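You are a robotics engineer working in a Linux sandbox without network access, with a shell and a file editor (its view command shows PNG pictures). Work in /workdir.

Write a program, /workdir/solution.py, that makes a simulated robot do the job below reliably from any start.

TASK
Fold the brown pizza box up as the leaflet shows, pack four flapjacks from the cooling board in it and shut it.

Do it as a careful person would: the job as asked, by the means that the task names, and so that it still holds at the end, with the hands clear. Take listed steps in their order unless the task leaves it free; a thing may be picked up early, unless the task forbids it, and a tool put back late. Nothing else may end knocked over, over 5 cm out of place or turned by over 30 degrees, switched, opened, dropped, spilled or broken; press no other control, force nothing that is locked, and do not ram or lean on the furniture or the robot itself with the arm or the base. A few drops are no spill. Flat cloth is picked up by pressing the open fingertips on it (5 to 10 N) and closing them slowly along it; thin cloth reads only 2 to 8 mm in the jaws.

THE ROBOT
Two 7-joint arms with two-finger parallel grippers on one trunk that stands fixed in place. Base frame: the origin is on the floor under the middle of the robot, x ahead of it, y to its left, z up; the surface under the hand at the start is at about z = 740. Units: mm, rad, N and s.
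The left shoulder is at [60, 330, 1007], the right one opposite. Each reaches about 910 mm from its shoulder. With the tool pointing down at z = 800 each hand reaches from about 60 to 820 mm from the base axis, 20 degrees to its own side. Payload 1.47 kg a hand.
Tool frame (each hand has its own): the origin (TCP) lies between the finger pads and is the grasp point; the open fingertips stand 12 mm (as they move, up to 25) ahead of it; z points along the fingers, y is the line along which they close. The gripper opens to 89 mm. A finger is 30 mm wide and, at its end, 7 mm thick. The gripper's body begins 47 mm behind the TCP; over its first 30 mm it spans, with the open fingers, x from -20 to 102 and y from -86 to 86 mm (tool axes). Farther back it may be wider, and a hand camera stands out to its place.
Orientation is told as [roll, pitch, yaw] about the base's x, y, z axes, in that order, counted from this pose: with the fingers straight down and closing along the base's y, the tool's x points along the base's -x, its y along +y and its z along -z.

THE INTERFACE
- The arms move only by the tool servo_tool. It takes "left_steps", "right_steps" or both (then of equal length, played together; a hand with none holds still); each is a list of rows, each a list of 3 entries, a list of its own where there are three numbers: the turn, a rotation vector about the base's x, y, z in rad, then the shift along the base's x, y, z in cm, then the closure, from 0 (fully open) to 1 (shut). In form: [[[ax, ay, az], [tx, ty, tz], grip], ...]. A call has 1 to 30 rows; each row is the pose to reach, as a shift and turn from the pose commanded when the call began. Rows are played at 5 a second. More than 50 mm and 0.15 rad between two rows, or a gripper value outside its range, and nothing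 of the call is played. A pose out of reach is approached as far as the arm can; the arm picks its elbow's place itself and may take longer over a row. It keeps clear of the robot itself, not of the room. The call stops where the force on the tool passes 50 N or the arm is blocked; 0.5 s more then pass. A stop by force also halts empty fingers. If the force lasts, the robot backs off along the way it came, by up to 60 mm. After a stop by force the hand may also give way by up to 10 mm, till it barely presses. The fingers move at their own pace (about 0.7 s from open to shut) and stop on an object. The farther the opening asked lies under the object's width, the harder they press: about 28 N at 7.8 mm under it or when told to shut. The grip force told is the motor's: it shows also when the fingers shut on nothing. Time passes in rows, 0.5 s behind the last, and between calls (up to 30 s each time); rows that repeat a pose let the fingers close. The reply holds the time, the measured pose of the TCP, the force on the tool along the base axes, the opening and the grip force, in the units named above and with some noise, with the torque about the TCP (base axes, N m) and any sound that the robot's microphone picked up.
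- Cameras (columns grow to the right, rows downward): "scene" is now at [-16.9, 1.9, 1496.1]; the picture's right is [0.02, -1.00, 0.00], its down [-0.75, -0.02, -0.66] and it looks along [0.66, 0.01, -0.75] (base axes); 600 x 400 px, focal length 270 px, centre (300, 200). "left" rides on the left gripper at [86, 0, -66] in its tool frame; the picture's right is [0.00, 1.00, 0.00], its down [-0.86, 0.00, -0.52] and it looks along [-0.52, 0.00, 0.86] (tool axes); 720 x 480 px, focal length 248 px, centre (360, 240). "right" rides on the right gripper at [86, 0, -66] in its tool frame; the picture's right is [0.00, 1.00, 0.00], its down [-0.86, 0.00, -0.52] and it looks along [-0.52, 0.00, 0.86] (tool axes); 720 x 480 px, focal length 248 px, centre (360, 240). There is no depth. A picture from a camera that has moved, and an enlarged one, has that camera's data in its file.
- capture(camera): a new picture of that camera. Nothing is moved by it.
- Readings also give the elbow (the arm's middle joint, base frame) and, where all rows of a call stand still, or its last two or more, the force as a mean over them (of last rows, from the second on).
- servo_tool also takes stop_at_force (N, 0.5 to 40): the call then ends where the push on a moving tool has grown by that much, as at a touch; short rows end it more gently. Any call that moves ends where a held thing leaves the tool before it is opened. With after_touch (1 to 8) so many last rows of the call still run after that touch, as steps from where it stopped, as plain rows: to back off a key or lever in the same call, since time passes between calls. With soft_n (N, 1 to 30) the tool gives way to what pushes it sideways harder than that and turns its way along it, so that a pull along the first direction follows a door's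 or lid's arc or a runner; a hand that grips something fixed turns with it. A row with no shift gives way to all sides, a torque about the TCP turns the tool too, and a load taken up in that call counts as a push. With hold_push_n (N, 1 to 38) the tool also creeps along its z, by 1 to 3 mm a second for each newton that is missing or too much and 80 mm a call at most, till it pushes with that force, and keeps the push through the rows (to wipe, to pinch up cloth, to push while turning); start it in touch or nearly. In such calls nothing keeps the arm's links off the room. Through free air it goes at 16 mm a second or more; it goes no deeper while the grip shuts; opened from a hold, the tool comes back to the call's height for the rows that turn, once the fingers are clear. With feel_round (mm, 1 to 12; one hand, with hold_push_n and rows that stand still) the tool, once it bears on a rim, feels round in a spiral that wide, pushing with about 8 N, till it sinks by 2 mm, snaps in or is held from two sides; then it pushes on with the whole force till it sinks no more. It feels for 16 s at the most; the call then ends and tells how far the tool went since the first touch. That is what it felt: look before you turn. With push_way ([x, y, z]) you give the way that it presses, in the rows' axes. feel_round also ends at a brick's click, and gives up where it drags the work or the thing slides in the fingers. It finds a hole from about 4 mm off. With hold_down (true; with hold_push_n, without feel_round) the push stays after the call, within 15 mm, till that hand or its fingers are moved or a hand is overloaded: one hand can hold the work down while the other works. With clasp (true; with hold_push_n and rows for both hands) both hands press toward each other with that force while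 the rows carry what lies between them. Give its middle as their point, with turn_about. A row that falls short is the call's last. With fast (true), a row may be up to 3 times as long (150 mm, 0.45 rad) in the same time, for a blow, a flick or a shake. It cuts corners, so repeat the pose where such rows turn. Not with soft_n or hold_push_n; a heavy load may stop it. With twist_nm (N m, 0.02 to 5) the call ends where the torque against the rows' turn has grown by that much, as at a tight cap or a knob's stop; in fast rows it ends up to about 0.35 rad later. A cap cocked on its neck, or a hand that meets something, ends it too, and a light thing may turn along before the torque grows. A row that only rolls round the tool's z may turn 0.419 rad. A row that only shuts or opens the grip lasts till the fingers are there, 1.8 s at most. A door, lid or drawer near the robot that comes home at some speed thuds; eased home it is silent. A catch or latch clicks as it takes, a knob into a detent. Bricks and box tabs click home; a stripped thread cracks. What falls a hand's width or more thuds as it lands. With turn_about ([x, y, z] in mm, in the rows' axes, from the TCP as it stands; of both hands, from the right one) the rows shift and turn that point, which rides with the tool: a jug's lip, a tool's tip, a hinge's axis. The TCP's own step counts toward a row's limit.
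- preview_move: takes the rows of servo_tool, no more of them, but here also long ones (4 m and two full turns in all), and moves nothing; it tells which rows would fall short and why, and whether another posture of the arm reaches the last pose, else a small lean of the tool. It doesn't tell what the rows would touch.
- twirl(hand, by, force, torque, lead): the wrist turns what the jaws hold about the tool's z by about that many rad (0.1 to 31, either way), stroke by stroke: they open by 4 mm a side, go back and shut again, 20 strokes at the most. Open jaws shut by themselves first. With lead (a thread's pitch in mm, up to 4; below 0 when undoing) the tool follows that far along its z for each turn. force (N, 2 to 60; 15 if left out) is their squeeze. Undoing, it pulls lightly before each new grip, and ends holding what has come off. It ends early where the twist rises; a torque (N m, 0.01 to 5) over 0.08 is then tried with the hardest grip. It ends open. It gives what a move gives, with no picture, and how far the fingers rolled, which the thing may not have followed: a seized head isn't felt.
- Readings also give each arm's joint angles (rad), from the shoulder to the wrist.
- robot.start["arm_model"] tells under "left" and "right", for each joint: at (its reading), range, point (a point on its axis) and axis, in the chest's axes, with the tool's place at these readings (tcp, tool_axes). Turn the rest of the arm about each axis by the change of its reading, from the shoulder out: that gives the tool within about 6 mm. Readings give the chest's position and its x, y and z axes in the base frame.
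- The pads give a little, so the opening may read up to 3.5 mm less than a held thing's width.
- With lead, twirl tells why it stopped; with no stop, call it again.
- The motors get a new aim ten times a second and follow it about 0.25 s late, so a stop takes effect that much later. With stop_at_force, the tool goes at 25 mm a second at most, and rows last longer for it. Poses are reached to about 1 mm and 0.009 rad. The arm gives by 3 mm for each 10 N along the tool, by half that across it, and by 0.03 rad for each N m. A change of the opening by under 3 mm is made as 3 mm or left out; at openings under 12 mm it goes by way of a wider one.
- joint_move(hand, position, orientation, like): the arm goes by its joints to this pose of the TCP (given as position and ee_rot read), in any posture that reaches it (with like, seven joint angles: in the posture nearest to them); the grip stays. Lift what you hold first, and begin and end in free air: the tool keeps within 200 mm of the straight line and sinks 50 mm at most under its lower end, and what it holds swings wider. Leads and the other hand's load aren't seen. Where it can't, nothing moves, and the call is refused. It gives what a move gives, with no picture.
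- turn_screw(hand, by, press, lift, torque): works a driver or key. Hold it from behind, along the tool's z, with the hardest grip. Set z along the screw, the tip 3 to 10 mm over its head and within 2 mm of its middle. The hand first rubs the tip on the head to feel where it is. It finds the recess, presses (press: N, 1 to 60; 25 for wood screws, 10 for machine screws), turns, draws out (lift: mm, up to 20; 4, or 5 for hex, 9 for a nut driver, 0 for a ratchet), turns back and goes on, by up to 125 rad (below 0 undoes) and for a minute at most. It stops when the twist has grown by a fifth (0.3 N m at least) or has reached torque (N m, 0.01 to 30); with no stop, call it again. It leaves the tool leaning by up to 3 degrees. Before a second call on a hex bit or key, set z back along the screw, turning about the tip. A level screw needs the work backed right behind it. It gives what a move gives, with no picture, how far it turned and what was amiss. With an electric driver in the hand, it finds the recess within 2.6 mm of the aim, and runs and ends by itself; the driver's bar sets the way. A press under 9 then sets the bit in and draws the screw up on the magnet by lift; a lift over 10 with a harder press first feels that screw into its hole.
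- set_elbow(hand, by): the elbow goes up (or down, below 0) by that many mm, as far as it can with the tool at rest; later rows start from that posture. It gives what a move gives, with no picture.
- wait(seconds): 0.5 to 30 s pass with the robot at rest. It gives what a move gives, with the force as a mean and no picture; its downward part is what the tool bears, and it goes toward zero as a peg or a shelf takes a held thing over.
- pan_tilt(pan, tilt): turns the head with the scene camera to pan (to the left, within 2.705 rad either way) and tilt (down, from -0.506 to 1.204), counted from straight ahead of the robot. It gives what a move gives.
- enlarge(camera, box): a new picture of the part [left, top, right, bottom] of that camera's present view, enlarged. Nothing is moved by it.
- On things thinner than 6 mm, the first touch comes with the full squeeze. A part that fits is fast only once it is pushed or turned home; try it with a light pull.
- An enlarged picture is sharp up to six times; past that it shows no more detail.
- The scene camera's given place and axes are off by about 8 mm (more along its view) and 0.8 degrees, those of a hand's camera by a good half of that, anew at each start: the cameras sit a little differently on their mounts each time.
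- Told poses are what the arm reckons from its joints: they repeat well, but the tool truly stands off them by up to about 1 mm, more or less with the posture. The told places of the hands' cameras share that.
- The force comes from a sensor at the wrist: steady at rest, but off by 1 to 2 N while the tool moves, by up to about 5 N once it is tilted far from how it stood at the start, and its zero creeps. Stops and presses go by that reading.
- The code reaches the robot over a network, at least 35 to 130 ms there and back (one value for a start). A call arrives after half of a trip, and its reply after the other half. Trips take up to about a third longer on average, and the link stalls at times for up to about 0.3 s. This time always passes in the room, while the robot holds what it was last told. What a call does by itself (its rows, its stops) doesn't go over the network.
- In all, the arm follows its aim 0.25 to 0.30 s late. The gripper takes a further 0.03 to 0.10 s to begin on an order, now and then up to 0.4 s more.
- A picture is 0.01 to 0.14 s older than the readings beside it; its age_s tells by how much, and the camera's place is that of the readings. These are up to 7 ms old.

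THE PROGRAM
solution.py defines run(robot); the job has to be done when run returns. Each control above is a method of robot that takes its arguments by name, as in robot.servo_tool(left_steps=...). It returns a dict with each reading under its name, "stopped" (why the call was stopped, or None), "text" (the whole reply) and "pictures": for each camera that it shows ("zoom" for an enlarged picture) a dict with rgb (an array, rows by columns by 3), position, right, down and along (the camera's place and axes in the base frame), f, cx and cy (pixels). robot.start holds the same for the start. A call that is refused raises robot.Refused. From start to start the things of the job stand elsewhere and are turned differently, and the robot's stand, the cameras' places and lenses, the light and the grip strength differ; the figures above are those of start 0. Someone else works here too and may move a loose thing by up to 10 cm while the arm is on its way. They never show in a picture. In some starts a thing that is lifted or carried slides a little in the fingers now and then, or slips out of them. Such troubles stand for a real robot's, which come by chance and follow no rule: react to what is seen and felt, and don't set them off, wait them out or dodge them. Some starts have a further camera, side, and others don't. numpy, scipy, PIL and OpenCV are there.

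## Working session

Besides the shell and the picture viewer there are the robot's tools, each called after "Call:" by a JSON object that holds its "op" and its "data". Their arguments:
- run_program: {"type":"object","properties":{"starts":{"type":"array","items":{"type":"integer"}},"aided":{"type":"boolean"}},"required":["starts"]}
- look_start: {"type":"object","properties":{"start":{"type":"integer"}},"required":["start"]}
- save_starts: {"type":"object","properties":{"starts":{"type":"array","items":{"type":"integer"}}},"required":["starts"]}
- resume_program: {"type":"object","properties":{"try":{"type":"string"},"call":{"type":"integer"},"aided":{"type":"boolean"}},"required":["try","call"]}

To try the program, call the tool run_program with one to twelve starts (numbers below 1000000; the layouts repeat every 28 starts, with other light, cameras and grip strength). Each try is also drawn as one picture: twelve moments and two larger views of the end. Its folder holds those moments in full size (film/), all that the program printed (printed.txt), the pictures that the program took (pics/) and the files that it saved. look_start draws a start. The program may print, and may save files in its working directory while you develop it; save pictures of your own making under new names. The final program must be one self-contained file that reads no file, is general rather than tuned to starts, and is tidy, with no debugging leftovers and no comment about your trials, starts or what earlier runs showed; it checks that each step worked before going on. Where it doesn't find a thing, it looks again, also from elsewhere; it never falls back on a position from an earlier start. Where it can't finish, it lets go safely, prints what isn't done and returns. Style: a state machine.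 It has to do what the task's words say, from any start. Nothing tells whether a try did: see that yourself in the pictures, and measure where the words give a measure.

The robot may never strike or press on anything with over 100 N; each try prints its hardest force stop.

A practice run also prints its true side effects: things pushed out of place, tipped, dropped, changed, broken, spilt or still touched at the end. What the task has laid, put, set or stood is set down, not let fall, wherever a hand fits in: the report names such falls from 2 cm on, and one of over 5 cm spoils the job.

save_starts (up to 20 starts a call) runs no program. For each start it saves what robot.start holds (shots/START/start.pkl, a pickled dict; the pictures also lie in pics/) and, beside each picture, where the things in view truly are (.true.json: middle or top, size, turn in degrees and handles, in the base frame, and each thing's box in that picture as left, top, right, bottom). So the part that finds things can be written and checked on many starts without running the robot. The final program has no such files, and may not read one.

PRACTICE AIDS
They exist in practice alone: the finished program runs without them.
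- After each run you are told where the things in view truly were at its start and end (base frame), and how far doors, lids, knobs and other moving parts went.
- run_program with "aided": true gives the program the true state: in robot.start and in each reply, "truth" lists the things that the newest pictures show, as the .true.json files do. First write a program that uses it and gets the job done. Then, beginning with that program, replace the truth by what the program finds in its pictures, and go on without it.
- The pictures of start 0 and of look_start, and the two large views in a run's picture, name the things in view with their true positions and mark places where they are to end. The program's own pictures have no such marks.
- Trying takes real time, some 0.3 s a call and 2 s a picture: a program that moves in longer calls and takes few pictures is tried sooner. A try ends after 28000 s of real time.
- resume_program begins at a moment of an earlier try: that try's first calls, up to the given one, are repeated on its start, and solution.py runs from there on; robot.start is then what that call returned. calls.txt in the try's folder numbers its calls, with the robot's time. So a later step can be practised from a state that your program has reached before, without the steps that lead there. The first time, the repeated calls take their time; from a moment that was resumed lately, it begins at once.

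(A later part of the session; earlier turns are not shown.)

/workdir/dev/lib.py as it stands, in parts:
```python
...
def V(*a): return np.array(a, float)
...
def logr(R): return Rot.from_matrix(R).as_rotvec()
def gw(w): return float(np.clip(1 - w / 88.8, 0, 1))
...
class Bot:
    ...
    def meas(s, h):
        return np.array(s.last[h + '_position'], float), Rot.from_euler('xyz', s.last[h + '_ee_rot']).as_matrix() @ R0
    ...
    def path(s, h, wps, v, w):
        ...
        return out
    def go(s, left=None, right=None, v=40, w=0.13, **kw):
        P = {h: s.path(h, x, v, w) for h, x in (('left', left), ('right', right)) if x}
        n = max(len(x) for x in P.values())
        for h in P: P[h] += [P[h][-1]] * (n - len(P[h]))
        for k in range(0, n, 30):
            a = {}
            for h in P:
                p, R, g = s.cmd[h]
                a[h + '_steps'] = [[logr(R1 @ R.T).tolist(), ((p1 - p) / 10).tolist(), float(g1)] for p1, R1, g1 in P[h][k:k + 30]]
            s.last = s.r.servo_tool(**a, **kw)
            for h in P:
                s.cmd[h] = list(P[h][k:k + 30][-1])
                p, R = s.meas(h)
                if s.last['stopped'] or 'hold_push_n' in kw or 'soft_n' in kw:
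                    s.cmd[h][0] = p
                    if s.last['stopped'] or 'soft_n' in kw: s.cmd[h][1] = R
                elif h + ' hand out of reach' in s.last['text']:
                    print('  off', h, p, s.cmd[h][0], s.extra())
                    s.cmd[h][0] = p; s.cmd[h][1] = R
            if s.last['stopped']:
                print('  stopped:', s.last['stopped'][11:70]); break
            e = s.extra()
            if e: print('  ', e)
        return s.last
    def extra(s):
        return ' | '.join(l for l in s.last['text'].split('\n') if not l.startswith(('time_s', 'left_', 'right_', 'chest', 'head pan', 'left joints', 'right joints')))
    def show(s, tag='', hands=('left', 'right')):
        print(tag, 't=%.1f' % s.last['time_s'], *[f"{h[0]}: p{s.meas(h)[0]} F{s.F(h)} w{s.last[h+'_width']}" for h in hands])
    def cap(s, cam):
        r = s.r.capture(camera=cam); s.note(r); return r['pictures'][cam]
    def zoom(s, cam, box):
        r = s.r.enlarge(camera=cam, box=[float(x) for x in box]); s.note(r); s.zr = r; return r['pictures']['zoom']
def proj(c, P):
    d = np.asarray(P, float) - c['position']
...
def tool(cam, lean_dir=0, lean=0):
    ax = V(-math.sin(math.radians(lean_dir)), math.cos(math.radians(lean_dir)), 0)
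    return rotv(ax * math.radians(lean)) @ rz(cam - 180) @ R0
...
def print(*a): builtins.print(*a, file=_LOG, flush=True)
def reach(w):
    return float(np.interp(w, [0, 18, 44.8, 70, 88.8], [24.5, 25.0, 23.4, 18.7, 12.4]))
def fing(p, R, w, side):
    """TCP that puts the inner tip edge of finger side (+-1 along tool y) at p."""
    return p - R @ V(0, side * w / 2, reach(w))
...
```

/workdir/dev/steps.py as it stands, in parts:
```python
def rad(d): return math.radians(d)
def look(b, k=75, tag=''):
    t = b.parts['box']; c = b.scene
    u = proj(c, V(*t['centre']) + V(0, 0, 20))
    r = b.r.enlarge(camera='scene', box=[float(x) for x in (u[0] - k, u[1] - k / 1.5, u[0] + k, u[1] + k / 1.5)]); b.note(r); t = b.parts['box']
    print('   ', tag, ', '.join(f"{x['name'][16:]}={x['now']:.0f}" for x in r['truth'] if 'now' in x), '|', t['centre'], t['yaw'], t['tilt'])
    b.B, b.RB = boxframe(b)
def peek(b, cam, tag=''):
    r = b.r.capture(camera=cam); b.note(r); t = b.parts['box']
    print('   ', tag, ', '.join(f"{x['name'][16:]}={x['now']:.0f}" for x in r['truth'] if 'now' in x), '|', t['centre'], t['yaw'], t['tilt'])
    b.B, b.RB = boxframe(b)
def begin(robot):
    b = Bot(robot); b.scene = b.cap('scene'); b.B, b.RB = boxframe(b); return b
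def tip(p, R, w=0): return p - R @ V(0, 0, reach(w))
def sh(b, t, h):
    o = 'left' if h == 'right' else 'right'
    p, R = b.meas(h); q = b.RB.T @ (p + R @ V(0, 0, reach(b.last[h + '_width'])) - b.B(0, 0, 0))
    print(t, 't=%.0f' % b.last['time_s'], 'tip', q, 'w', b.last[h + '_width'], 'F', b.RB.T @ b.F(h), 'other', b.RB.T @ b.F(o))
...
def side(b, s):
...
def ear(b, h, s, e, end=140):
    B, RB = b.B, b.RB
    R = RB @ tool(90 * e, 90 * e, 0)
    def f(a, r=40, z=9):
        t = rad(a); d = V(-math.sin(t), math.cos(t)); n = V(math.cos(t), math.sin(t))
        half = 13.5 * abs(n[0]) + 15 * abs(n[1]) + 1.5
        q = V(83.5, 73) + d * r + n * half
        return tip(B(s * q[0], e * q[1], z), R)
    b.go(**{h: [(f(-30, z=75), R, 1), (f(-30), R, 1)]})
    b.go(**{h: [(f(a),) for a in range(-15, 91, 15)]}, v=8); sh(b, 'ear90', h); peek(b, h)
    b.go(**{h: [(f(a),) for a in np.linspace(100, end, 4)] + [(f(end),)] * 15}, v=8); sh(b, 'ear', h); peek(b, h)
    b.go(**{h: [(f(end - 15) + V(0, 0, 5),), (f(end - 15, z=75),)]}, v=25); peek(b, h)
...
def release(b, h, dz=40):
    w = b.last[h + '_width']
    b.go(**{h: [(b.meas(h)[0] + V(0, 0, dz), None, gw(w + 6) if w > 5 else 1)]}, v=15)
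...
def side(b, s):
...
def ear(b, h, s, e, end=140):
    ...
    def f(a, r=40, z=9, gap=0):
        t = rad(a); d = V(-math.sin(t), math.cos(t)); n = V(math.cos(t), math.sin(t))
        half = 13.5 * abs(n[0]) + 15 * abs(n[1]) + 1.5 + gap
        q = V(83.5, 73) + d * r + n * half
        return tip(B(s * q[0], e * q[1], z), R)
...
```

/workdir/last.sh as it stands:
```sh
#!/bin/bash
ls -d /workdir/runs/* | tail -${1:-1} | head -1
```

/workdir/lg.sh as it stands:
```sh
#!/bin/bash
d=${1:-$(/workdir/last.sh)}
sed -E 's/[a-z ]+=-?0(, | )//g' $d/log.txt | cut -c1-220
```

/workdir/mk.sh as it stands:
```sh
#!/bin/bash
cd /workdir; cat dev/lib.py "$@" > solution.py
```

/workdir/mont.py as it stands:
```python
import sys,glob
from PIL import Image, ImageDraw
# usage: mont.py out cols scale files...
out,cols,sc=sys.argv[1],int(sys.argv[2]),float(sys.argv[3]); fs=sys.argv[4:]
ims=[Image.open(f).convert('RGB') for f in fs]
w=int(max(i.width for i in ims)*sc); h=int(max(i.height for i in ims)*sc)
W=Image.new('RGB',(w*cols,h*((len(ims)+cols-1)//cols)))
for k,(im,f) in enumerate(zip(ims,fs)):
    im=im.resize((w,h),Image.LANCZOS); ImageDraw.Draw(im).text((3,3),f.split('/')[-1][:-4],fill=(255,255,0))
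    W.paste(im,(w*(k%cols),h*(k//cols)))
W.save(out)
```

Call:
{"op": "resume_program", "data": {"try": "016_start15", "call": 6, "aided": true}}

```text
start 15: the program crashed; ended at 100 s after 50 calls; force stops 0; side effects: bake box is still touched; picture: runs/019_start15/film.png
truly, at the start (base frame, mm): brown pizza box middle [583.0, -182.0, 741.0], turned 177.0 degrees; flapjack middle [599.0, 164.0, 759.0], turned 126.0 degrees; brown pizza box inside top [583.0, -184.0, 743.0], turned 177.0 degrees; flapjack middle [733.0, 242.0, 759.0], turned 123.0 degrees; flapjack middle [545.0, 105.0, 759.0], turned 119.0 degrees; flapjack middle [678.0, 182.0, 759.0], turned 116.0 degrees; cooling board middle [639.0, 174.0, 745.0], turned 120.0 degrees; brown pizza box right side middle [477.0, -177.0, 741.0], turned to -0.0 degrees (shut 90.0, open 0.0); brown pizza box right back ear middle [473.0, -277.0, 741.0], turned to 0.0 degrees (shut 90.0, open 0.0); brown pizza box right front ear middle [483.0, -75.0, 741.0], turned to -0.0 degrees (shut 90.0, open 0.0); brown pizza box back wall middle [578.0, -283.0, 741.0], turned to -0.0 degrees (shut 90.0, open 0.0); brown pizza box inner wall middle [591.0, -28.0, 741.0], turned to 0.0 degrees (shut 90.0, open 0.0); brown pizza box right lid wing middle [478.0, -377.0, 741.0], turned to 0.0 degrees (shut 90.0, open 0.0); brown pizza box front wall middle [588.0, -82.0, 741.0], turned to -0.0 degrees (shut 90.0, open 0.0); brown pizza box wall top middle [589.0, -54.0, 741.0], turned to -0.0 degrees (shut 90.0, open 0.0); brown pizza box lid middle [573.0, -379.0, 741.0], turned to 0.0 degrees (shut 90.0, open 0.0)
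truly, at the end (base frame, mm): brown pizza box middle [593.0, -183.0, 741.0], turned 179.0 degrees; flapjack middle [599.0, 164.0, 759.0], turned 126.0 degrees; brown pizza box inside top [593.0, -184.0, 743.0], turned 179.0 degrees; flapjack middle [733.0, 242.0, 759.0], turned 123.0 degrees; flapjack middle [545.0, 105.0, 759.0], turned 119.0 degrees; flapjack middle [678.0, 182.0, 759.0], turned 116.0 degrees; brown pizza box back wall middle [591.0, -283.0, 742.0], turned to 0.0 degrees (shut 90.0, open 0.0); brown pizza box left front ear middle [685.0, -82.0, 764.0], turned to 0.0 degrees (shut 90.0, open 0.0); brown pizza box left back ear middle [656.0, -265.0, 773.0], turned to 73.9 degrees (shut 90.0, open 0.0); brown pizza box left side middle [682.0, -185.0, 764.0], turned to 71.2 degrees (shut 90.0, open 0.0); brown pizza box wall top middle [596.0, -54.0, 742.0], turned to -0.0 degrees (shut 90.0, open 0.0); brown pizza box front wall middle [596.0, -82.0, 742.0], turned to 0.0 degrees (shut 90.0, open 0.0); brown pizza box inner wall middle [597.0, -27.0, 742.0], turned to -0.0 degrees (shut 90.0, open 0.0); brown pizza box right side middle [488.0, -180.0, 744.0], turned to 5.8 degrees (shut 90.0, open 0.0); brown pizza box right back ear middle [485.0, -280.0, 744.0], turned to 0.0 degrees (shut 90.0, open 0.0); brown pizza box lid middle [588.0, -379.0, 742.0], turned to -0.0 degrees (shut 90.0, open 0.0)
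truly, parts that move: brown pizza box right side turns from 90 (shut) to 0 (open) degrees: -0 at the start, -0 to 21.4 on the way, 5.8 at the end; brown pizza box right back ear turns from 90 (shut) to 0 (open) degrees: 0 at the start, 0 to 0 on the way, 0 at the end; brown pizza box right front ear turns from 90 (shut) to 0 (open) degrees: -0 at the start, -0 to -0 on the way, 0 at the end; brown pizza box back wall turns from 90 (shut) to 0 (open) degrees: -0 at the start, -0 to -0 on the way, 0 at the end; brown pizza box inner wall turns from 90 (shut) to 0 (open) degrees: 0 at the start, 0 to 0 on the way, -0 at the end; brown pizza box right lid wing turns from 90 (shut) to 0 (open) degrees: 0 at the start, 0 to 0 on the way, 0 at the end; brown pizza box front wall turns from 90 (shut) to 0 (open) degrees: -0 at the start, -0 to -0 on the way, 0 at the end; brown pizza box wall top turns from 90 (shut) to 0 (open) degrees: -0 at the start, -0 to -0 on the way, -0 at the end
Traceback (most recent call last):
  File "solution.py", line 319, in run
    ear(b, 'left', -1, -1)
    ~~~^^^^^^^^^^^^^^^^^^^
  File "solution.py", line 303, in ear
    b.go(**{h: [(f(a),) for a in np.linspace(-15, end, 11)] + [(f(end),)] * 15}, v=14); sh(b, 'ear', h); peek(b, h)
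    ~~~~^^^^^^^^^^^^^^^^^^^^^^^^^^^^^^^^^^^^^^^^^^^^^^^^^^^^^^^^^^^^^^^^^^^^^^^^^^^^^^
  File "solution.py", line 49, in go
    s.last = s.r.servo_tool(**a, **kw)
             ~~~~~~~~~~~~~~^^^^^^^^^^^
Refused: row 1 steps farther than a row can; nothing moved
```

```bash
cd /workdir; d=$(./last.sh); ./lg.sh; ls $d/pics/*zoom.png; cp $(ls $d/pics/*zoom.png | tail -1) pics/z.png; tail -3 $d/calls.txt
```

```text
  stopped: row 5 (right hand): the force on the tool changed by as muc
z0 -0.3067226881433953
preload u=38.5 t=24 tip [81.  36.6  2.2] w 89.1 F [ 8.4  2.4 -0.2] other [ 3.2 -3.9 29.9]
cracked t=26 tip [70.4 37.5 19.5] w 89.1 F [10.1  3.9 -0.7] other [ 1.  -3.5 31.5]
     right side=5,| [594.0, -184.0, 741.0] 179.0 0
lifted t=32 tip [69.5 32.7 32.3] w 88.9 F [ 0.  -0.1  0.1] other [ 1.  -3.5 31.5]
right side=6,| [594.0, -184.0, 741.0] 179.0 0
over t=39 tip [12.1 36.5 27.7] w 88.9 F [0.3 0.1 0.1] other [ 0.9 -3.5 31.7]
right side=6,| [594.0, -184.0, 741.0] 179.0 0
right side=6,| [594.0, -184.0, 741.0] 179.0 0
hold t=47 tip [ 15.5 -51.    6.1] w 53.2 F [ 5.  -4.7 35.1] other [ 0.1 -0.1 -0.3]
right side=6,| [596.0, -186.0, 741.0] 179.0 0
  stopped: row 6 (right hand): the force on the tool changed by as muc
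z0 -0.8067226881433953
preload u=38.5 t=52 tip [-80.9  38.6   5.9] w 89.1 F [-10.7   2.   -0.3] other [ 5.7 -4.2 34.9]
cracked t=56 tip [-72.2  39.3  27.1] w 89.1 F [-9.7  2.4  1.5] other [ 5.3 -3.5 34.8]
     left side=12,right side=6,| [594.0, -188.0, 741.0] 178.0 0
lifted t=60 tip [-64.9  31.6  32.5] w 88.9 F [-4.2 -0.7 -0.8] other [ 5.4 -3.2 34.6]
     left side=54,right side=6,| [594.0, -188.0, 741.0] 178.0 0
over t=67 tip [-13.3  35.5  30.3] w 88.9 F [-1.3  0.8  3. ] other [ 5.  -2.8 34.3]
left side=130,right side=6,| [594.0, -188.0, 741.0] 178.0 0
left side=73,right side=6,| [594.0, -188.0, 741.0] 178.0 0
ear t=76 tip [-41.2  56.4   7.9] w 0.0 F [0.5 0.4 0.2] other [ 4.8 -2.4 34.2]
     left back ear=132,left side=72,right side=6,| [594.0, -188.0, 741.0] 178.0 0
left back ear=74,right side=6,left side=71,| [594.0, -188.0, 741.0] 178.0 0
ear t=87 tip [41.5 56.4  8.4] w 0.0 F [0.6 0.3 0. ] other [ 4.2 -2.3 35. ]
right side=6,left back ear=74,left side=71,| [594.0, -188.0, 741.0] 178.0 0
right side=6,left side=71,left back ear=74 | [594.0, -188.0, 741.0] 178.0 0
hold t=98 tip [-1.1 29.6  6.4] w 50.8 F [ 3.3 -0.4 18.3] other [-0.2 -0.2 -0.5]
left back ear=74, left side=71,right side=6,| [593.0, -183.0, 741.0] 179.0 0
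  off left [660.6 -62.7 821.5] [718.4 -91.5 773.5] left hand out of reach, approached as far as the arm can: row 3 (row 3: the arm is stretched; short by 24.0 mm and 0.0 rad)
   left hand out of reach, approached as far as the arm can: row 3 (row 3: the arm is stretched; short by 24.0 mm and 0.0 rad)
  off left [661.5 -62.9 820.2] [ 635.3 -127.6  773.5] left hand out of reach, approached as far as the arm can: row 1 (row 1: the arm is stretched; short by 12.0 mm and 0.0 rad)
   left hand out of reach, approached as far as the arm can: row 1 (row 1: the arm is stretched; short by 12.0 mm and 0.0 rad)
53 97.7 s capture
54 99.0 s servo_tool
55 99.9 s servo_toolls: cannot access '/workdir/runs/019_start15/pics/*zoom.png': No such file or directory
ls: cannot access '/workdir/runs/019_start15/pics/*zoom.png': No such file or directory
cp: missing destination file operand after 'pics/z.png'
Try 'cp --help' for more information.
```

View /workdir/pics/z.png

```text
The path /workdir/pics/z.png does not exist. Please provide a valid path.
```

```bash
cd /workdir; cat >> dev/steps.py <<'EOF'
def press(b, h, x, y, R, w, n, z=3, bias=(0, 0)):
    B = b.B
    b.go(**{h: [(tip(B(x, y, 70), R, w), R, gw(w)), (tip(B(x, y, z + 7), R, w), R, gw(w))]})
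    kw = dict(hold_push_n=n, hold_down=True, push_way=[0, 0, -1])
    b.go(**{h: [(None,)] * 6}, **kw)
    F = b.F(h) * V(1, 1, 0) + b.RB @ V(*bias, 0)
    b.go(**{h: [(b.cmd[h][0] + F * 0.8,)] * 4}, **kw); sh(b, 'hold', h)
def edgelift(b, h, f, n, L, force=12, crack=38, top=50):
    """f(u,z): TCP for the pad's lower edge at u from the crease. Returns z0 and the shift of the crease."""
    at = lambda: ((b.meas(h)[0] - f(0, 0)) @ n, (b.meas(h)[0] - f(0, 0))[2])
    b.go(**{h: [(f(L + 8, 70), f.R, 0), (f(L + 8, 6), f.R, 0)]})
    b.go(**{h: [(f(L + 8, -5),)]}, v=2, stop_at_force=3)
    z0 = at()[1]
    F0 = b.F(h)
    u = L - force * 0.8
    b.go(**{h: [(f(L + 4, z0 - 0.5),), (f(u, z0 - 0.5),), (f(u, z0 + 3),), (None,)]}, v=4)
    F = (b.F(h) - F0) @ n; sh(b, 'preload u=%.1f at %s' % (u, np.round(at(), 1)), h)
    u -= np.clip((force - F) / 1.1, -2, 6)
    pre = L - u
    P = [(f(u, z0 + 3),)] + [(f(u * math.cos(rad(t)), z0 + u * math.sin(rad(t))),) for t in np.linspace(10, crack, 4)]
    b.go(**{h: P + [P[-1]] * 4}, v=5); sh(b, 'cracked', h)
    ue, ze = at(); d = ue - math.sqrt(L * L - ze * ze) - 1.5 * ze / L - 1; print('shift', d)
    b.go(**{h: [(f(L + d + 6, z0 + 20),), (f(L + d + 6, z0 + 1.5),)]}, v=12); peek(b, h)
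    P = [(f(L + d - 7, z0 + 2),)] + [(f(L * math.cos(rad(t)) + d - 8, z0 + 2 + L * (math.sin(rad(t)) - 0.17)),) for t in np.linspace(20, top, 4)]
    b.go(**{h: P + [P[-1]]}, v=6); sh(b, 'lifted', h)
    return z0
EOF
cat > dev/e6.py <<'EOF'
def run(robot):
    b = begin(robot)
    Rl = b.RB @ tool(-90, -90, 20)
    press(b, 'left', -15, -50, Rl, 50, 36, bias=(4, 0))
    peek(b, 'right')
    side(b, 1)
    release(b, 'left')
    press(b, 'left', 15, -50, Rl, 50, 36, bias=(-4, 0))
    peek(b, 'right')
    side(b, -1)
    ear(b, 'right', -1, 1)
    ear(b, 'right', 1, 1)
    release(b, 'left', 60)
    press(b, 'left', 0, -165, b.RB @ tool(-90, -90, 30), 50, 15)
    peek(b, 'right')
    ear(b, 'right', 1, -1)
    ear(b, 'right', -1, -1)
    b.go(right=[(b.B(0, 200, 200),)])
    release(b, 'left', 60)
    look(b)
EOF
sed -i 's/R = RB @ tool(90 \* e, 90 \* e, 0)/R = RB @ tool(90)/' dev/steps.py
./mk.sh dev/steps.py dev/e6.py
```

```text
(no output)
```

Call:
{"op": "resume_program", "data": {"try": "016_start15", "call": 3, "aided": true}}

```text
start 15: the program crashed; ended at 110 s after 57 calls; force stops 0; side effects: none; picture: runs/020_start15/film.png
truly, at the start (base frame, mm): brown pizza box middle [583.0, -182.0, 741.0], turned 177.0 degrees; flapjack middle [599.0, 164.0, 759.0], turned 126.0 degrees; brown pizza box inside top [583.0, -184.0, 743.0], turned 177.0 degrees; flapjack middle [733.0, 242.0, 759.0], turned 123.0 degrees; flapjack middle [545.0, 105.0, 759.0], turned 119.0 degrees; flapjack middle [678.0, 182.0, 759.0], turned 116.0 degrees; cooling board middle [639.0, 174.0, 745.0], turned 120.0 degrees; brown pizza box right side middle [477.0, -177.0, 741.0], turned to -0.0 degrees (shut 90.0, open 0.0); brown pizza box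 right back ear middle [473.0, -277.0, 741.0], turned to 0.0 degrees (shut 90.0, open 0.0); brown pizza box right front ear middle [483.0, -75.0, 741.0], turned to -0.0 degrees (shut 90.0, open 0.0); brown pizza box back wall middle [578.0, -283.0, 741.0], turned to -0.0 degrees (shut 90.0, open 0.0); brown pizza box inner wall middle [591.0, -28.0, 741.0], turned to 0.0 degrees (shut 90.0, open 0.0); brown pizza box right lid wing middle [478.0, -377.0, 741.0], turned to 0.0 degrees (shut 90.0, open 0.0); brown pizza box front wall middle [588.0, -82.0, 741.0], turned to -0.0 degrees (shut 90.0, open 0.0); brown pizza box wall top middle [589.0, -54.0, 741.0], turned to -0.0 degrees (shut 90.0, open 0.0); brown pizza box lid middle [573.0, -379.0, 741.0], turned to 0.0 degrees (shut 90.0, open 0.0)
truly, at the end (base frame, mm): brown pizza box middle [646.0, -210.0, 742.0], turned 173.0 degrees; flapjack middle [599.0, 164.0, 759.0], turned 126.0 degrees; brown pizza box inside top [646.0, -212.0, 743.0], turned 173.0 degrees; flapjack middle [733.0, 242.0, 759.0], turned 123.0 degrees; flapjack middle [545.0, 105.0, 759.0], turned 119.0 degrees; flapjack middle [678.0, 182.0, 759.0], turned 116.0 degrees; brown pizza box left front ear middle [748.0, -120.0, 764.0], turned to 0.0 degrees (shut 90.0, open 0.0); brown pizza box right front ear middle [573.0, -97.0, 765.0], turned to 1.4 degrees (shut 90.0, open 0.0); brown pizza box inner wall middle [666.0, -56.0, 742.0], turned to 0.0 degrees (shut 90.0, open 0.0); brown pizza box wall top middle [663.0, -83.0, 742.0], turned to -0.0 degrees (shut 90.0, open 0.0); brown pizza box left side middle [735.0, -222.0, 764.0], turned to 71.1 degrees (shut 90.0, open 0.0); brown pizza box front wall middle [659.0, -110.0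, 742.0], turned to 0.0 degrees (shut 90.0, open 0.0); leaflet middle [876.0, -260.0, 873.0], turned -83.0 degrees; cooling board middle [639.0, 174.0, 745.0], turned 120.0 degrees; brown pizza box left back ear middle [700.0, -299.0, 773.0], turned to 73.5 degrees (shut 90.0, open 0.0); brown pizza box right side middle [559.0, -198.0, 765.0], turned to 75.2 degrees (shut 90.0, open 0.0)
truly, parts that move: brown pizza box right side turns from 90 (shut) to 0 (open) degrees: -0 at the start, -0 to 135.7 on the way, 75.2 at the end; brown pizza box right back ear turns from 90 (shut) to 0 (open) degrees: 0 at the start, -2.5 to 132.4 on the way, 73.9 at the end; brown pizza box right front ear turns from 90 (shut) to 0 (open) degrees: -0 at the start, -2.5 to 1.4 on the way, 1.4 at the end; brown pizza box back wall turns from 90 (shut) to 0 (open) degrees: -0 at the start, -0 to -0 on the way, -0 at the end; brown pizza box inner wall turns from 90 (shut) to 0 (open) degrees: 0 at the start, 0 to 0 on the way, 0 at the end; brown pizza box right lid wing turns from 90 (shut) to 0 (open) degrees: 0 at the start, 0 to 0 on the way, 0 at the end; brown pizza box front wall turns from 90 (shut) to 0 (open) degrees: -0 at the start, -0 to 0.1 on the way, 0 at the end; brown pizza box wall top turns from 90 (shut) to 0 (open) degrees: -0 at the start, -0 to -0 on the way, -0 at the end
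Traceback (most recent call last):
  File "solution.py", line 347, in run
    ear(b, 'right', -1, -1)
    ~~~^^^^^^^^^^^^^^^^^^^^
  File "solution.py", line 303, in ear
    b.go(**{h: [(f(a),) for a in np.linspace(-15, end, 11)] + [(f(end),)] * 15}, v=14); sh(b, 'ear', h); peek(b, h)
    ~~~~^^^^^^^^^^^^^^^^^^^^^^^^^^^^^^^^^^^^^^^^^^^^^^^^^^^^^^^^^^^^^^^^^^^^^^^^^^^^^^
  File "solution.py", line 49, in go
    s.last = s.r.servo_tool(**a, **kw)
             ~~~~~~~~~~~~~~^^^^^^^^^^^
Refused: row 1 steps farther than a row can; nothing moved
```

```bash
cd /workdir; d=$(./last.sh); ./lg.sh; cp $(ls $d/pics/*zoom.png | tail -1) pics/z.png; tail -3 $d/calls.txt
```

```text
hold t=18 tip [-12.8 -48.9   5.8] w 53.7 F [-2.5  4.4 34. ] other [0.1 0.1 0.2]
| [584.0, -184.0, 741.0] 177.0 0
  stopped: row 6 (right hand): the force on the tool changed by as muc
preload u=38.9 at [46.  -0.6] t=24 tip [83.4 34.4  1.7] w 89.1 F [12.3  1.1  0.4] other [-0.8  2.5 35.6]
cracked t=27 tip [75.9 35.3 22.5] w 89.1 F [15.1  2.1  2.5] other [-2.   2.5 35. ]
shift -7.2704029238864685
     right side=8,| [587.0, -183.0, 741.0] 178.0 0
lifted t=31 tip [59.7 34.8 32.6] w 89.1 F [7.3 1.2 3.8] other [-3.1  0.9 34.5]
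right side=56,| [592.0, -182.0, 741.0] 180.0 0
over t=38 tip [13.6 36.4 27.7] w 89.1 F [5.4 0.2 1.6] other [-3.   0.8 34.6]
right side=136,right back ear=-2, right front ear=-2,| [592.0, -182.0, 741.0] 180.0 0
right side=77, right back ear=-1,right front ear=-1,| [592.0, -182.0, 741.0] 180.0 0
hold t=46 tip [ 19.  -56.7   5.8] w 52.8 F [ 2.7  1.1 35.6] other [ 0.  -0.1  0.1]
right front ear=-1, right side=76,right back ear=-1,| [592.0, -180.0, 741.0] -179.0 0
  stopped: row 6 (right hand): the force on the tool changed by as muc
preload u=38.9 at [43.7  3.7] t=52 tip [-81.   36.3   6. ] w 89.1 F [-9.8  0.8 -0.8] other [ 4.   0.6 35.9]
cracked t=54 tip [-71.5  36.9  27.6] w 89.1 F [-9.7  1.3  1.7] other [ 4.2  0.3 35.8]
shift -9.108538711045544
     left side=14,right front ear=-1, right side=76,| [590.0, -181.0, 741.0] 179.0 0
lifted t=59 tip [-56.9  31.3  34.5] w 88.9 F [-4.3 -0.8  1.3] other [ 4.1  0.5 35.8]
left side=65,right front ear=-1, right side=76,right back ear=-1 | [589.0, -181.0, 741.0] 179.0 0
over t=65 tip [-13.3  36.2  30.2] w 88.9 F [-1.4 -0.4  2.5] other [ 4.   0.8 35.5]
left side=131,right front ear=-1,right side=76,right back ear=-1 | [589.0, -181.0, 741.0] 179.0 0
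right front ear=-1, left side=74, right side=76,right back ear=-1 | [589.0, -181.0, 741.0] 179.0 0
ear t=76 tip [-41.4  55.8   8.5] w 0.0 F [0.3 0.6 0. ] other [ 3.9  0.8 35.7]
     left back ear=132,left side=71, right front ear=-1, right side=76,right back ear=-1 | [590.0, -181.0, 741.0] 179.0 0
right front ear=-1, left back ear=74, right side=76,left side=71,| [590.0, -181.0, 741.0] 179.0 0
ear t=86 tip [40.6 55.7  8.8] w 0.0 F [-0.1  0.2  0.3] other [ 3.9  0.4 35.8]
     right back ear=132,right side=74, right front ear=-1,left back ear=74,left side=71 | [590.0, -181.0, 741.0] 179.0 0
right front ear=-1, right back ear=74, right side=74,left side=71,| [590.0, -181.0, 741.0] 179.0 0
  stopped: row 4 (left hand): the held thing left the tool; the comman
hold t=95 tip [   5.3 -171.5   10. ] w 49.9 F [-0.7 -0.1  0. ] other [0.4 0.2 0. ]
right back ear=74,right front ear=-1,right side=74,| [591.0, -172.0, 742.0] -178.0 0
ear t=104 tip [ 41.9 -56.6   8.7] w 0.0 F [ 0.1  0.5 -0.1] other [-0.4 -0.1 -0.2]
     right front ear=1, right side=75,right back ear=74,left side=71 | [646.0, -210.0, 742.0] 173.0 0
     right front ear=1,right side=75,right back ear=74, left side=71,| [646.0, -210.0, 742.0] 173.0 0
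  off right [ 749.  -123.1  839.8] [ 780.3 -132.2  773.5] right hand out of reach, approached as far as the arm can: row 7 (row 7: the arm is stretched; short by 32.0 mm and 0.017 rad)
   right hand out of reach, approached as far as the arm can: row 7 (row 7: the arm is stretched; short by 32.0 mm and 0.017 rad)
  off right [ 750.6 -123.4  825.7] [ 693.9 -159.3  773.5] right hand out of reach, approached as far as the arm can: row 2 (row 2: the arm is stretched; short by 15.0 mm and 0.0 rad)
   right hand out of reach, approached as far as the arm can: row 2 (row 2: the arm is stretched; short by 15.0 mm and 0.0 rad)
57 106.5 s capture
58 108.7 s servo_tool
59 109.7 s servo_toolls: cannot access '/workdir/runs/020_start15/pics/*zoom.png': No such file or directory
cp: missing destination file operand after 'pics/z.png'
Try 'cp --help' for more information.
```

View /workdir/pics/z.png

```text
The path /workdir/pics/z.png does not exist. Please provide a valid path.
```

```bash
cd /workdir; python3 - <<'EOF'
s=open('dev/lib.py').read()
a=s.index("    def go(s, left=None"); e=s.index("    def extra(s):")
new='''    def go(s, left=None, right=None, v=40, w=0.13, **kw):
        P = {h: s.path(h, x, v, w) for h, x in (('left', left), ('right', right)) if x}
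        n = max(len(x) for x in P.values())
        for h in P: P[h] += [P[h][-1]] * (n - len(P[h]))
        k = 0
        while k < n:
            a = {}
            for h in P:
                p, R, g = s.cmd[h]
                a[h + '_steps'] = [[logr(R1 @ R.T).tolist(), ((p1 - p) / 10).tolist(), float(g1)] for p1, R1, g1 in P[h][k:k + 30]]
            s.last = s.r.servo_tool(**a, **kw)
            st = s.last['stopped']
            for h in P:
                s.cmd[h] = list(P[h][k:k + 30][-1])
                p, R = s.meas(h)
                if st or 'hold_push_n' in kw or 'soft_n' in kw:
                    s.cmd[h][0] = p
                    if st or 'soft_n' in kw: s.cmd[h][1] = R
                elif h + ' hand out of reach' in s.last['text']:
                    print('  off', h, p, s.cmd[h][0], s.extra()); raise SystemExit
            if st and 'held thing left' in st and not getattr(s, 'carry', False):
                print('  (left)', st)
                rest = {h: P[h][k:] for h in P}
                j = min(int(np.argmin([np.linalg.norm(x[0] - s.cmd[h][0]) for x in rest[h][:int(st.split()[1]) + 1]])) for h in P)
                return s.go(**{h: rest[h][min(j + 1, len(rest[h]) - 1):] for h in P}, v=v, w=w, **kw)
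            if st:
                if 'stop_at_force' not in kw: print('  stopped:', st)
                break
            e = s.extra()
            if e: print('  ', e)
            k += 30
        return s.last
'''
open('dev/lib.py','w').write(s[:a]+new+s[e:])
EOF
cat >> dev/steps.py <<'EOF'
def press(b, h, x, y, R, w, n, z=3, bias=(0, 0)):
    B = b.B
    low = 15 * math.hypot(R[0, 2], R[1, 2])
    b.go(**{h: [(tip(B(x, y, 70), R, w), R, gw(w)), (tip(B(x, y, z + low + 3), R, w), R, gw(w))]})
    kw = dict(hold_push_n=n, hold_down=True, push_way=[0, 0, -1])
    for k in range(3):
        b.go(**{h: [(None,)] * 6}, **kw)
        if b.F(h)[2] > 0.7 * n: break
    F = b.F(h) * V(1, 1, 0) + b.RB @ V(*bias, 0)
    b.go(**{h: [(b.cmd[h][0] + F * 0.6,)] * 4}, **kw); sh(b, 'hold', h)
EOF
sed -i 's|- 1.5 \* ze / L - 1; print|- 1.5 * ze / L + 3; print|' dev/steps.py
cat > dev/e6.py <<'EOF'
def run(robot):
    b = begin(robot)
    release(b, 'left', 60)
    press(b, 'left', 0, -165, b.RB @ tool(-90, -90, 30), 50, 15)
    peek(b, 'right')
    ear(b, 'right', 1, -1)
    ear(b, 'right', -1, -1)
    release(b, 'left', 60)
    b.go(right=[(b.B(0, 200, 200),)], left=[(b.B(0, -220, 150), b.RB @ tool(-90))])
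    look(b)
    b.go(left=[(b.B(0, -200, 150), b.RB @ tool(180))]); sh(b, 'x', 'left'); print(b.last['left_joint angles'])
    press(b, 'right', 0, 45, b.RB @ tool(90, 90, 25), 50, 30)
    peek(b, 'left')
EOF
./mk.sh dev/steps.py dev/e6.py; sed -n 44,52p runs/020_start15/calls.txt
```

```text
44 86.1 s servo_tool
45 86.2 s capture
46 88.4 s servo_tool
47 88.4 s capture
48 89.8 s servo_tool
49 91.9 s servo_tool
50 93.7 s servo_tool
51 95.0 s servo_tool
52 95.1 s capture
```

Call:
{"op": "resume_program", "data": {"try": "020_start15", "call": 46, "aided": true}}

```text
start 15: the program ran to its end; ended at 131 s after 24 calls; force stops 0; side effects: bake box is still touched; picture: runs/021_start15/film.png
truly, at the start (base frame, mm): brown pizza box middle [583.0, -182.0, 741.0], turned 177.0 degrees; flapjack middle [599.0, 164.0, 759.0], turned 126.0 degrees; brown pizza box inside top [583.0, -184.0, 743.0], turned 177.0 degrees; flapjack middle [733.0, 242.0, 759.0], turned 123.0 degrees; flapjack middle [545.0, 105.0, 759.0], turned 119.0 degrees; flapjack middle [678.0, 182.0, 759.0], turned 116.0 degrees; cooling board middle [639.0, 174.0, 745.0], turned 120.0 degrees; brown pizza box right side middle [477.0, -177.0, 741.0], turned to -0.0 degrees (shut 90.0, open 0.0); brown pizza box right back ear middle [473.0, -277.0, 741.0], turned to 0.0 degrees (shut 90.0, open 0.0); brown pizza box right front ear middle [483.0, -75.0, 741.0], turned to -0.0 degrees (shut 90.0, open 0.0); brown pizza box back wall middle [578.0, -283.0, 741.0], turned to -0.0 degrees (shut 90.0, open 0.0); brown pizza box inner wall middle [591.0, -28.0, 741.0], turned to 0.0 degrees (shut 90.0, open 0.0); brown pizza box right lid wing middle [478.0, -377.0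, 741.0], turned to 0.0 degrees (shut 90.0, open 0.0); brown pizza box front wall middle [588.0, -82.0, 741.0], turned to -0.0 degrees (shut 90.0, open 0.0); brown pizza box wall top middle [589.0, -54.0, 741.0], turned to -0.0 degrees (shut 90.0, open 0.0); brown pizza box lid middle [573.0, -379.0, 741.0], turned to 0.0 degrees (shut 90.0, open 0.0)
truly, at the end (base frame, mm): brown pizza box middle [591.0, -171.0, 741.0], turned -178.0 degrees; flapjack middle [599.0, 164.0, 759.0], turned 126.0 degrees; brown pizza box inside top [591.0, -172.0, 743.0], turned -178.0 degrees; flapjack middle [733.0, 242.0, 759.0], turned 123.0 degrees; flapjack middle [545.0, 105.0, 759.0], turned 119.0 degrees; flapjack middle [678.0, 182.0, 759.0], turned 116.0 degrees; brown pizza box back wall middle [594.0, -271.0, 742.0], turned to 0.0 degrees (shut 90.0, open 0.0); brown pizza box right back ear middle [530.0, -253.0, 772.0], turned to 74.1 degrees (shut 90.0, open 0.0); brown pizza box left back ear middle [658.0, -250.0, 773.0], turned to 73.7 degrees (shut 90.0, open 0.0); brown pizza box left side middle [681.0, -168.0, 764.0], turned to 70.9 degrees (shut 90.0, open 0.0); brown pizza box right side middle [503.0, -173.0, 765.0], turned to 73.5 degrees (shut 90.0, open 0.0); brown pizza box lid middle [597.0, -367.0, 742.0], turned to -0.0 degrees (shut 90.0, open 0.0); brown pizza box inner wall middle [587.0, -16.0, 742.0], turned to 0.0 degrees (shut 90.0, open 0.0); brown pizza box right front ear middle [528.0, -91.0, 773.0], turned to 74.3 degrees (shut 90.0, open 0.0); brown pizza box left front ear middle [652.0, -88.0, 773.0], turned to 73.8 degrees (shut 90.0, open 0.0); brown pizza box front wall middle [589.0, -70.0, 742.0], turned to 0.0 degrees (shut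 90.0, open 0.0)
truly, parts that move: brown pizza box right side turns from 90 (shut) to 0 (open) degrees: -0 at the start, -0 to 135.7 on the way, 73.5 at the end; brown pizza box right back ear turns from 90 (shut) to 0 (open) degrees: 0 at the start, -2.5 to 132.4 on the way, 74.1 at the end; brown pizza box right front ear turns from 90 (shut) to 0 (open) degrees: -0 at the start, -2.5 to 133 on the way, 74.3 at the end; brown pizza box back wall turns from 90 (shut) to 0 (open) degrees: -0 at the start, -0 to -0 on the way, 0 at the end; brown pizza box inner wall turns from 90 (shut) to 0 (open) degrees: 0 at the start, 0 to 0 on the way, 0 at the end; brown pizza box right lid wing turns from 90 (shut) to 0 (open) degrees: 0 at the start, 0 to 0 on the way, 0 at the end; brown pizza box front wall turns from 90 (shut) to 0 (open) degrees: -0 at the start, -0 to 0.1 on the way, 0 at the end; brown pizza box wall top turns from 90 (shut) to 0 (open) degrees: -0 at the start, -0 to -0 on the way, -0 at the end
```

```bash
cd /workdir; d=$(./last.sh); ./lg.sh; cp $(ls $d/pics/*zoom.png | tail -1) pics/z.png; tail -3 $d/calls.txt
```

```text
hold t=95 tip [   1.8 -172.2    8.6] w 50.8 F [-0.3  0.2 14.8] other [ 0.1  0.4 -0.1]
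right back ear=74,right front ear=-1,right side=74,| [590.0, -172.0, 742.0] -178.0 0
ear t=104 tip [ 41.  -55.6   8.9] w 0.0 F [ 0.1 -0.   0.2] other [ 0.5 -0.1 15.1]
     right front ear=133,right side=75,right back ear=74, left side=71,left back ear=74 | [590.0, -172.0, 742.0] -178.0 0
right front ear=74,right side=74, left side=71, right back ear=74, left back ear=74 | [590.0, -172.0, 742.0] -178.0 0
ear t=116 tip [-41.4 -56.4   9.1] w 0.0 F [ 1.  -0.1 -0.2] other [ 0.4 -0.2 15.2]
     left front ear=132,left side=71, right front ear=74, left back ear=74, right side=74,right back ear=74 | [590.0, -172.0, 742.0] -178.0 0
left front ear=74, right front ear=74, left side=71, right side=74, left back ear=74, right back ear=74 | [590.0, -172.0, 742.0] -178.0 0
right front ear=74, left front ear=74,left back ear=74,right back ear=74 | [590.0, -171.0, 742.0] -178.0 0
x t=125 tip [   1.8 -203.1  118.3] w 56.8 F [-0.5  0.  -0.5] other [0.6 0.4 0.2]
[-0.281, 0.869, 1.15, 1.557, -0.848, 1.264, 1.059]
hold t=131 tip [-1.  44.7  8.1] w 52.4 F [ 3.2 -1.3 29.8] other [-0.6 -0.1 -0.3]
right back ear=74, left back ear=74, left side=71, right side=74,right front ear=74, left front ear=74,| [591.0, -171.0, 741.0] -178.0 0
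68 129.0 s servo_tool
69 130.9 s servo_tool
70 130.9 s capture
```

View /workdir/pics/z.png

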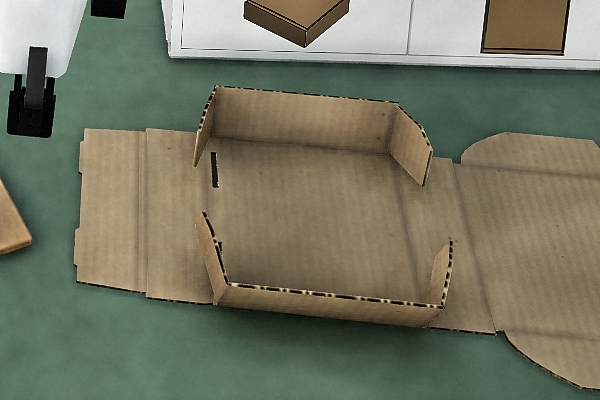

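```bash
cd /workdir; cat > dev/e7.py <<'EOF'
def run(robot):
    b = begin(robot)
    B, RB = b.B, b.RB
    h = 'left'
    R = RB @ tool(180, -90, 3); W = 88.8
    sd = -np.sign((RB.T @ R)[1, 1]); n = RB @ V(0, -1, 0)
    f = lambda u, z: fing(B(0, -76.5 - u, z), R, W, sd); f.R = R
    z0 = edgelift(b, h, f, n, 101, force=9, crack=35, top=55)
    peek(b, h); look(b)
    b.go(left=[(f(35, z0 + 75),), (f(20, z0 + 82),), (f(1.5, z0 + 85),), (None,)], v=8); sh(b, '90', h); look(b)
    for u, z in ((-10, 85), (-20, 80), (-30, 72)):
        b.go(left=[(f(u, z0 + z),), (None,)], v=5); sh(b, u, h); look(b)
    b.go(left=[(f(60, z0 + 90),), (None,)], v=15); look(b)
EOF
./mk.sh dev/steps.py dev/e7.py
```

```text
(no output)
```

Call:
{"op": "resume_program", "data": {"try": "021_start15", "call": 69, "aided": true}}

```text
start 15: the program ran to its end; ended at 157 s after 20 calls; force stops 0; side effects: bake box is still touched; picture: runs/022_start15/film.png
truly, at the start (base frame, mm): brown pizza box middle [583.0, -182.0, 741.0], turned 177.0 degrees; flapjack middle [599.0, 164.0, 759.0], turned 126.0 degrees; brown pizza box inside top [583.0, -184.0, 743.0], turned 177.0 degrees; flapjack middle [733.0, 242.0, 759.0], turned 123.0 degrees; flapjack middle [545.0, 105.0, 759.0], turned 119.0 degrees; flapjack middle [678.0, 182.0, 759.0], turned 116.0 degrees; cooling board middle [639.0, 174.0, 745.0], turned 120.0 degrees; brown pizza box right side middle [477.0, -177.0, 741.0], turned to -0.0 degrees (shut 90.0, open 0.0); brown pizza box right back ear middle [473.0, -277.0, 741.0], turned to 0.0 degrees (shut 90.0, open 0.0); brown pizza box right front ear middle [483.0, -75.0, 741.0], turned to -0.0 degrees (shut 90.0, open 0.0); brown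 pizza box back wall middle [578.0, -283.0, 741.0], turned to -0.0 degrees (shut 90.0, open 0.0); brown pizza box inner wall middle [591.0, -28.0, 741.0], turned to 0.0 degrees (shut 90.0, open 0.0); brown pizza box right lid wing middle [478.0, -377.0, 741.0], turned to 0.0 degrees (shut 90.0, open 0.0); brown pizza box front wall middle [588.0, -82.0, 741.0], turned to -0.0 degrees (shut 90.0, open 0.0); brown pizza box wall top middle [589.0, -54.0, 741.0], turned to -0.0 degrees (shut 90.0, open 0.0); brown pizza box lid middle [573.0, -379.0, 741.0], turned to 0.0 degrees (shut 90.0, open 0.0)
truly, at the end (base frame, mm): brown pizza box middle [594.0, -175.0, 741.0], turned -179.0 degrees; flapjack middle [599.0, 164.0, 759.0], turned 126.0 degrees; brown pizza box inside top [594.0, -177.0, 743.0], turned -179.0 degrees; flapjack middle [733.0, 242.0, 759.0], turned 123.0 degrees; flapjack middle [545.0, 105.0, 759.0], turned 119.0 degrees; flapjack middle [678.0, 182.0, 759.0], turned 116.0 degrees; brown pizza box back wall middle [596.0, -276.0, 742.0], turned to 0.2 degrees (shut 90.0, open 0.0); brown pizza box right back ear middle [532.0, -257.0, 772.0], turned to 74.1 degrees (shut 90.0, open 0.0); brown pizza box left back ear middle [661.0, -257.0, 772.0], turned to 69.1 degrees (shut 90.0, open 0.0); brown pizza box right front ear middle [531.0, -95.0, 773.0], turned to 74.2 degrees (shut 90.0, open 0.0); brown pizza box left front ear middle [655.0, -92.0, 773.0], turned to 73.7 degrees (shut 90.0, open 0.0); brown pizza box front wall middle [592.0, -74.0, 742.0], turned to 0.5 degrees (shut 90.0, open 0.0); brown pizza box right side middle [506.0, -177.0, 765.0], turned to 73.5 degrees (shut 90.0, open 0.0); brown pizza box left side middle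 [683.0, -173.0, 764.0], turned to 70.9 degrees (shut 90.0, open 0.0); brown pizza box wall top middle [592.0, -47.0, 742.0], turned to -0.5 degrees (shut 90.0, open 0.0); brown pizza box inner wall middle [591.0, -20.0, 742.0], turned to -0.4 degrees (shut 90.0, open 0.0)
truly, parts that move: brown pizza box right side turns from 90 (shut) to 0 (open) degrees: -0 at the start, -0 to 75.1 on the way, 73.5 at the end; brown pizza box right back ear turns from 90 (shut) to 0 (open) degrees: 0 at the start, 0 to 74.2 on the way, 74.1 at the end; brown pizza box right front ear turns from 90 (shut) to 0 (open) degrees: -0 at the start, -1.2 to 133 on the way, 74.2 at the end; brown pizza box back wall turns from 90 (shut) to 0 (open) degrees: -0 at the start, -0 to 0.2 on the way, 0.2 at the end; brown pizza box inner wall turns from 90 (shut) to 0 (open) degrees: 0 at the start, -0.4 to 0 on the way, -0.4 at the end; brown pizza box right lid wing turns from 90 (shut) to 0 (open) degrees: 0 at the start, 0 to 0 on the way, 0 at the end; brown pizza box front wall turns from 90 (shut) to 0 (open) degrees: -0 at the start, -0 to 0.8 on the way, 0.5 at the end; brown pizza box wall top turns from 90 (shut) to 0 (open) degrees: -0 at the start, -0.5 to 0.1 on the way, -0.5 at the end
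```

```bash
cd /workdir; d=$(./last.sh); ./lg.sh; python3 mont.py pics/z.png 3 0.75 $d/pics/*zoom.png; tail -1 $d/calls.txt
```

```text
preload u=93.8 at [100.2  -1.5] t=136 tip [  -1.8 -132.5    0.8] w 88.9 F [ 1.5 -9.5 -0.3] other [ 2.9 -0.6 29.7]
cracked t=140 tip [  -0.2 -109.2   54.7] w 88.9 F [-0.4  0.1  0. ] other [ 2.8  0.  29.6]
shift -7.073502712007954
right back ear=74, left back ear=74, right front ear=74, left front ear=74, right side=74, left side=71 | [592.0, -172.0, 741.0] -179.0 0
lifted t=147 tip [  2.2 -75.3  68.6] w 88.9 F [-0.1 -0.3 -0.2] other [ 2.8 -0.  29.8]
right back ear=74, left back ear=74, right front ear=74, left front ear=74,right side=74, left side=71,| [592.0, -172.0, 741.0] -178.0 0
right back ear=74, left back ear=74, right front ear=74, left front ear=74,right side=74, left side=71,| [592.0, -172.0, 741.0] -178.0 0
90 t=149 tip [  0.9 -34.1  85.7] w 88.9 F [-0.5  0.  -0.2] other [ 2.8 -0.1 29.3]
right back ear=74, left back ear=74, right front ear=74, left front ear=74, right side=74, left side=71,| [592.0, -172.0, 741.0] -178.0 0
-10 t=151 tip [  0.6 -23.1  85.9] w 88.9 F [-0.  -0.3  0.1] other [ 2.9 -0.2 29.5]
right back ear=74, left back ear=74, right side=74, left side=71, right front ear=74, left front ear=74,| [593.0, -172.0, 741.0] -178.0 0
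-20 t=152 tip [ -2.3 -13.1  84.4] w 87.6 F [ 4.  -9.9  5. ] other [-1.4  1.7 28. ]
left back ear=74, right back ear=74, left side=71, right side=74, left front ear=74, right front ear=74,| [593.0, -172.0, 741.0] -178.0 0
-30 t=154 tip [-9.3  1.1 81.7] w 86.9 F [ 11.5 -22.1  10.4] other [-6.5  9.  28.6]
left back ear=69, right back ear=74, left side=71, right side=74, left front ear=74, right front ear=74,| [594.0, -175.0, 741.0] -179.0 0
right back ear=74, left back ear=69, right front ear=74, left front ear=74,right side=74, left side=71,| [594.0, -175.0, 741.0] -179.0 0
89 157.2 s enlarge
```

View /workdir/pics/z.png

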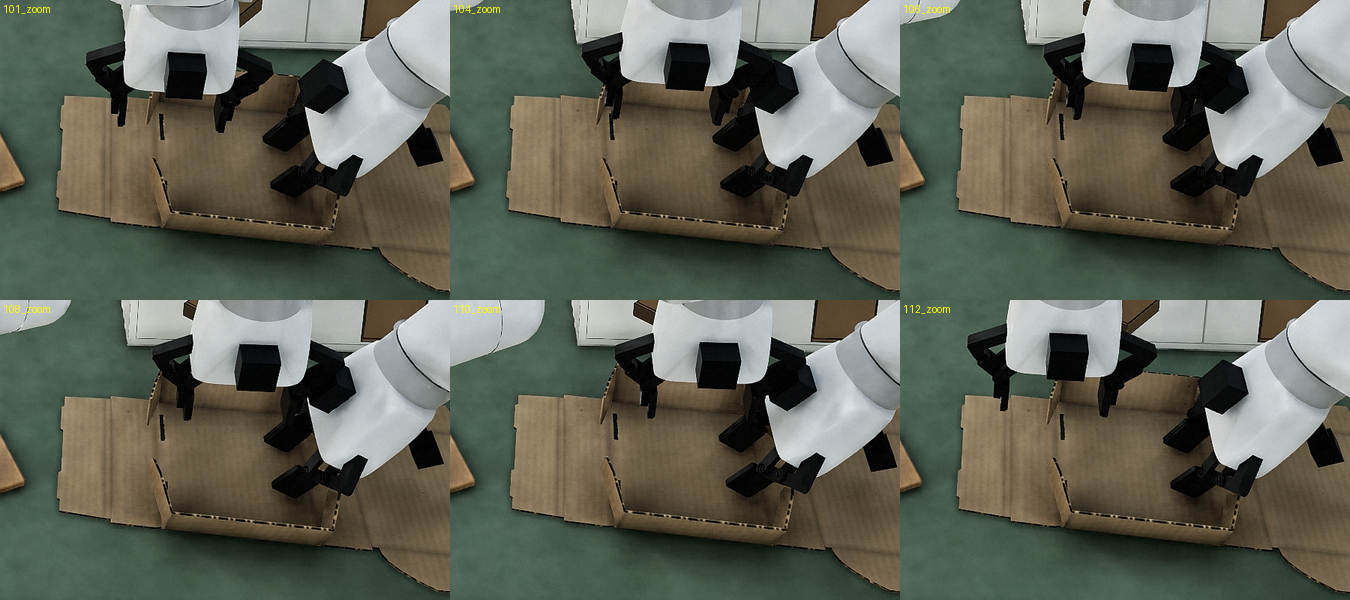

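```bash
cd /workdir; cat > dev/e7.py <<'EOF'
def run(robot):
    b = begin(robot)
    B, RB = b.B, b.RB
    h = 'left'; L = 101
    R = RB @ tool(180, -90, 3); W = 88.8
    sd = -np.sign((RB.T @ R)[1, 1]); n = RB @ V(0, -1, 0)
    f = lambda u, z: fing(B(0, -76.5 - u, z), R, W, sd); f.R = R
    def at():
        p, Rm = b.meas(h); q = RB.T @ (p + Rm @ V(0, sd * W / 2, reach(W)) - B(0, -76.5, 0)); return V(q[0], -q[1], q[2], np.degrees(logr(Rm @ R.T) @ RB[:, 0]))
    b.go(**{h: [(f(L + 8, 70), f.R, 0), (f(L + 8, 6), f.R, 0)]})
    b.go(**{h: [(f(L + 8, -5),)]}, v=2, stop_at_force=3)
    z0 = at()[2]; print(at())
    b.go(left=[(f(L + 2, z0 - 0.5),), (None,)], v=4); print(at(), RB.T @ b.F(h))
    u = 93
    for z in (-0.5, 3, 6, 9, 12, 16, 20, 25, 30, 36):
        b.go(left=[(f(math.sqrt(u * u - z * z), z0 + z),), (None,)], v=4); print(z, at(), RB.T @ b.F(h))
        if z in (6, 12, 20, 30): peek(b, h)
EOF
./mk.sh dev/steps.py dev/e7.py; sed -i 's|sed -E .*$|sed -E "s/[a-z ]+=-?0(, \| )//g; s/(left\|right) (back\|front) ear=7[345],? ?//g" $d/log.txt \| cut -c1-220|' lg.sh; cat lg.sh
```

```text
#!/bin/bash
d=${1:-$(/workdir/last.sh)}
sed -E "s/[a-z ]+=-?0(, | )//g; s/(left|right) (back|front) ear=7[345],? ?//g" $d/log.txt | cut -c1-220
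```

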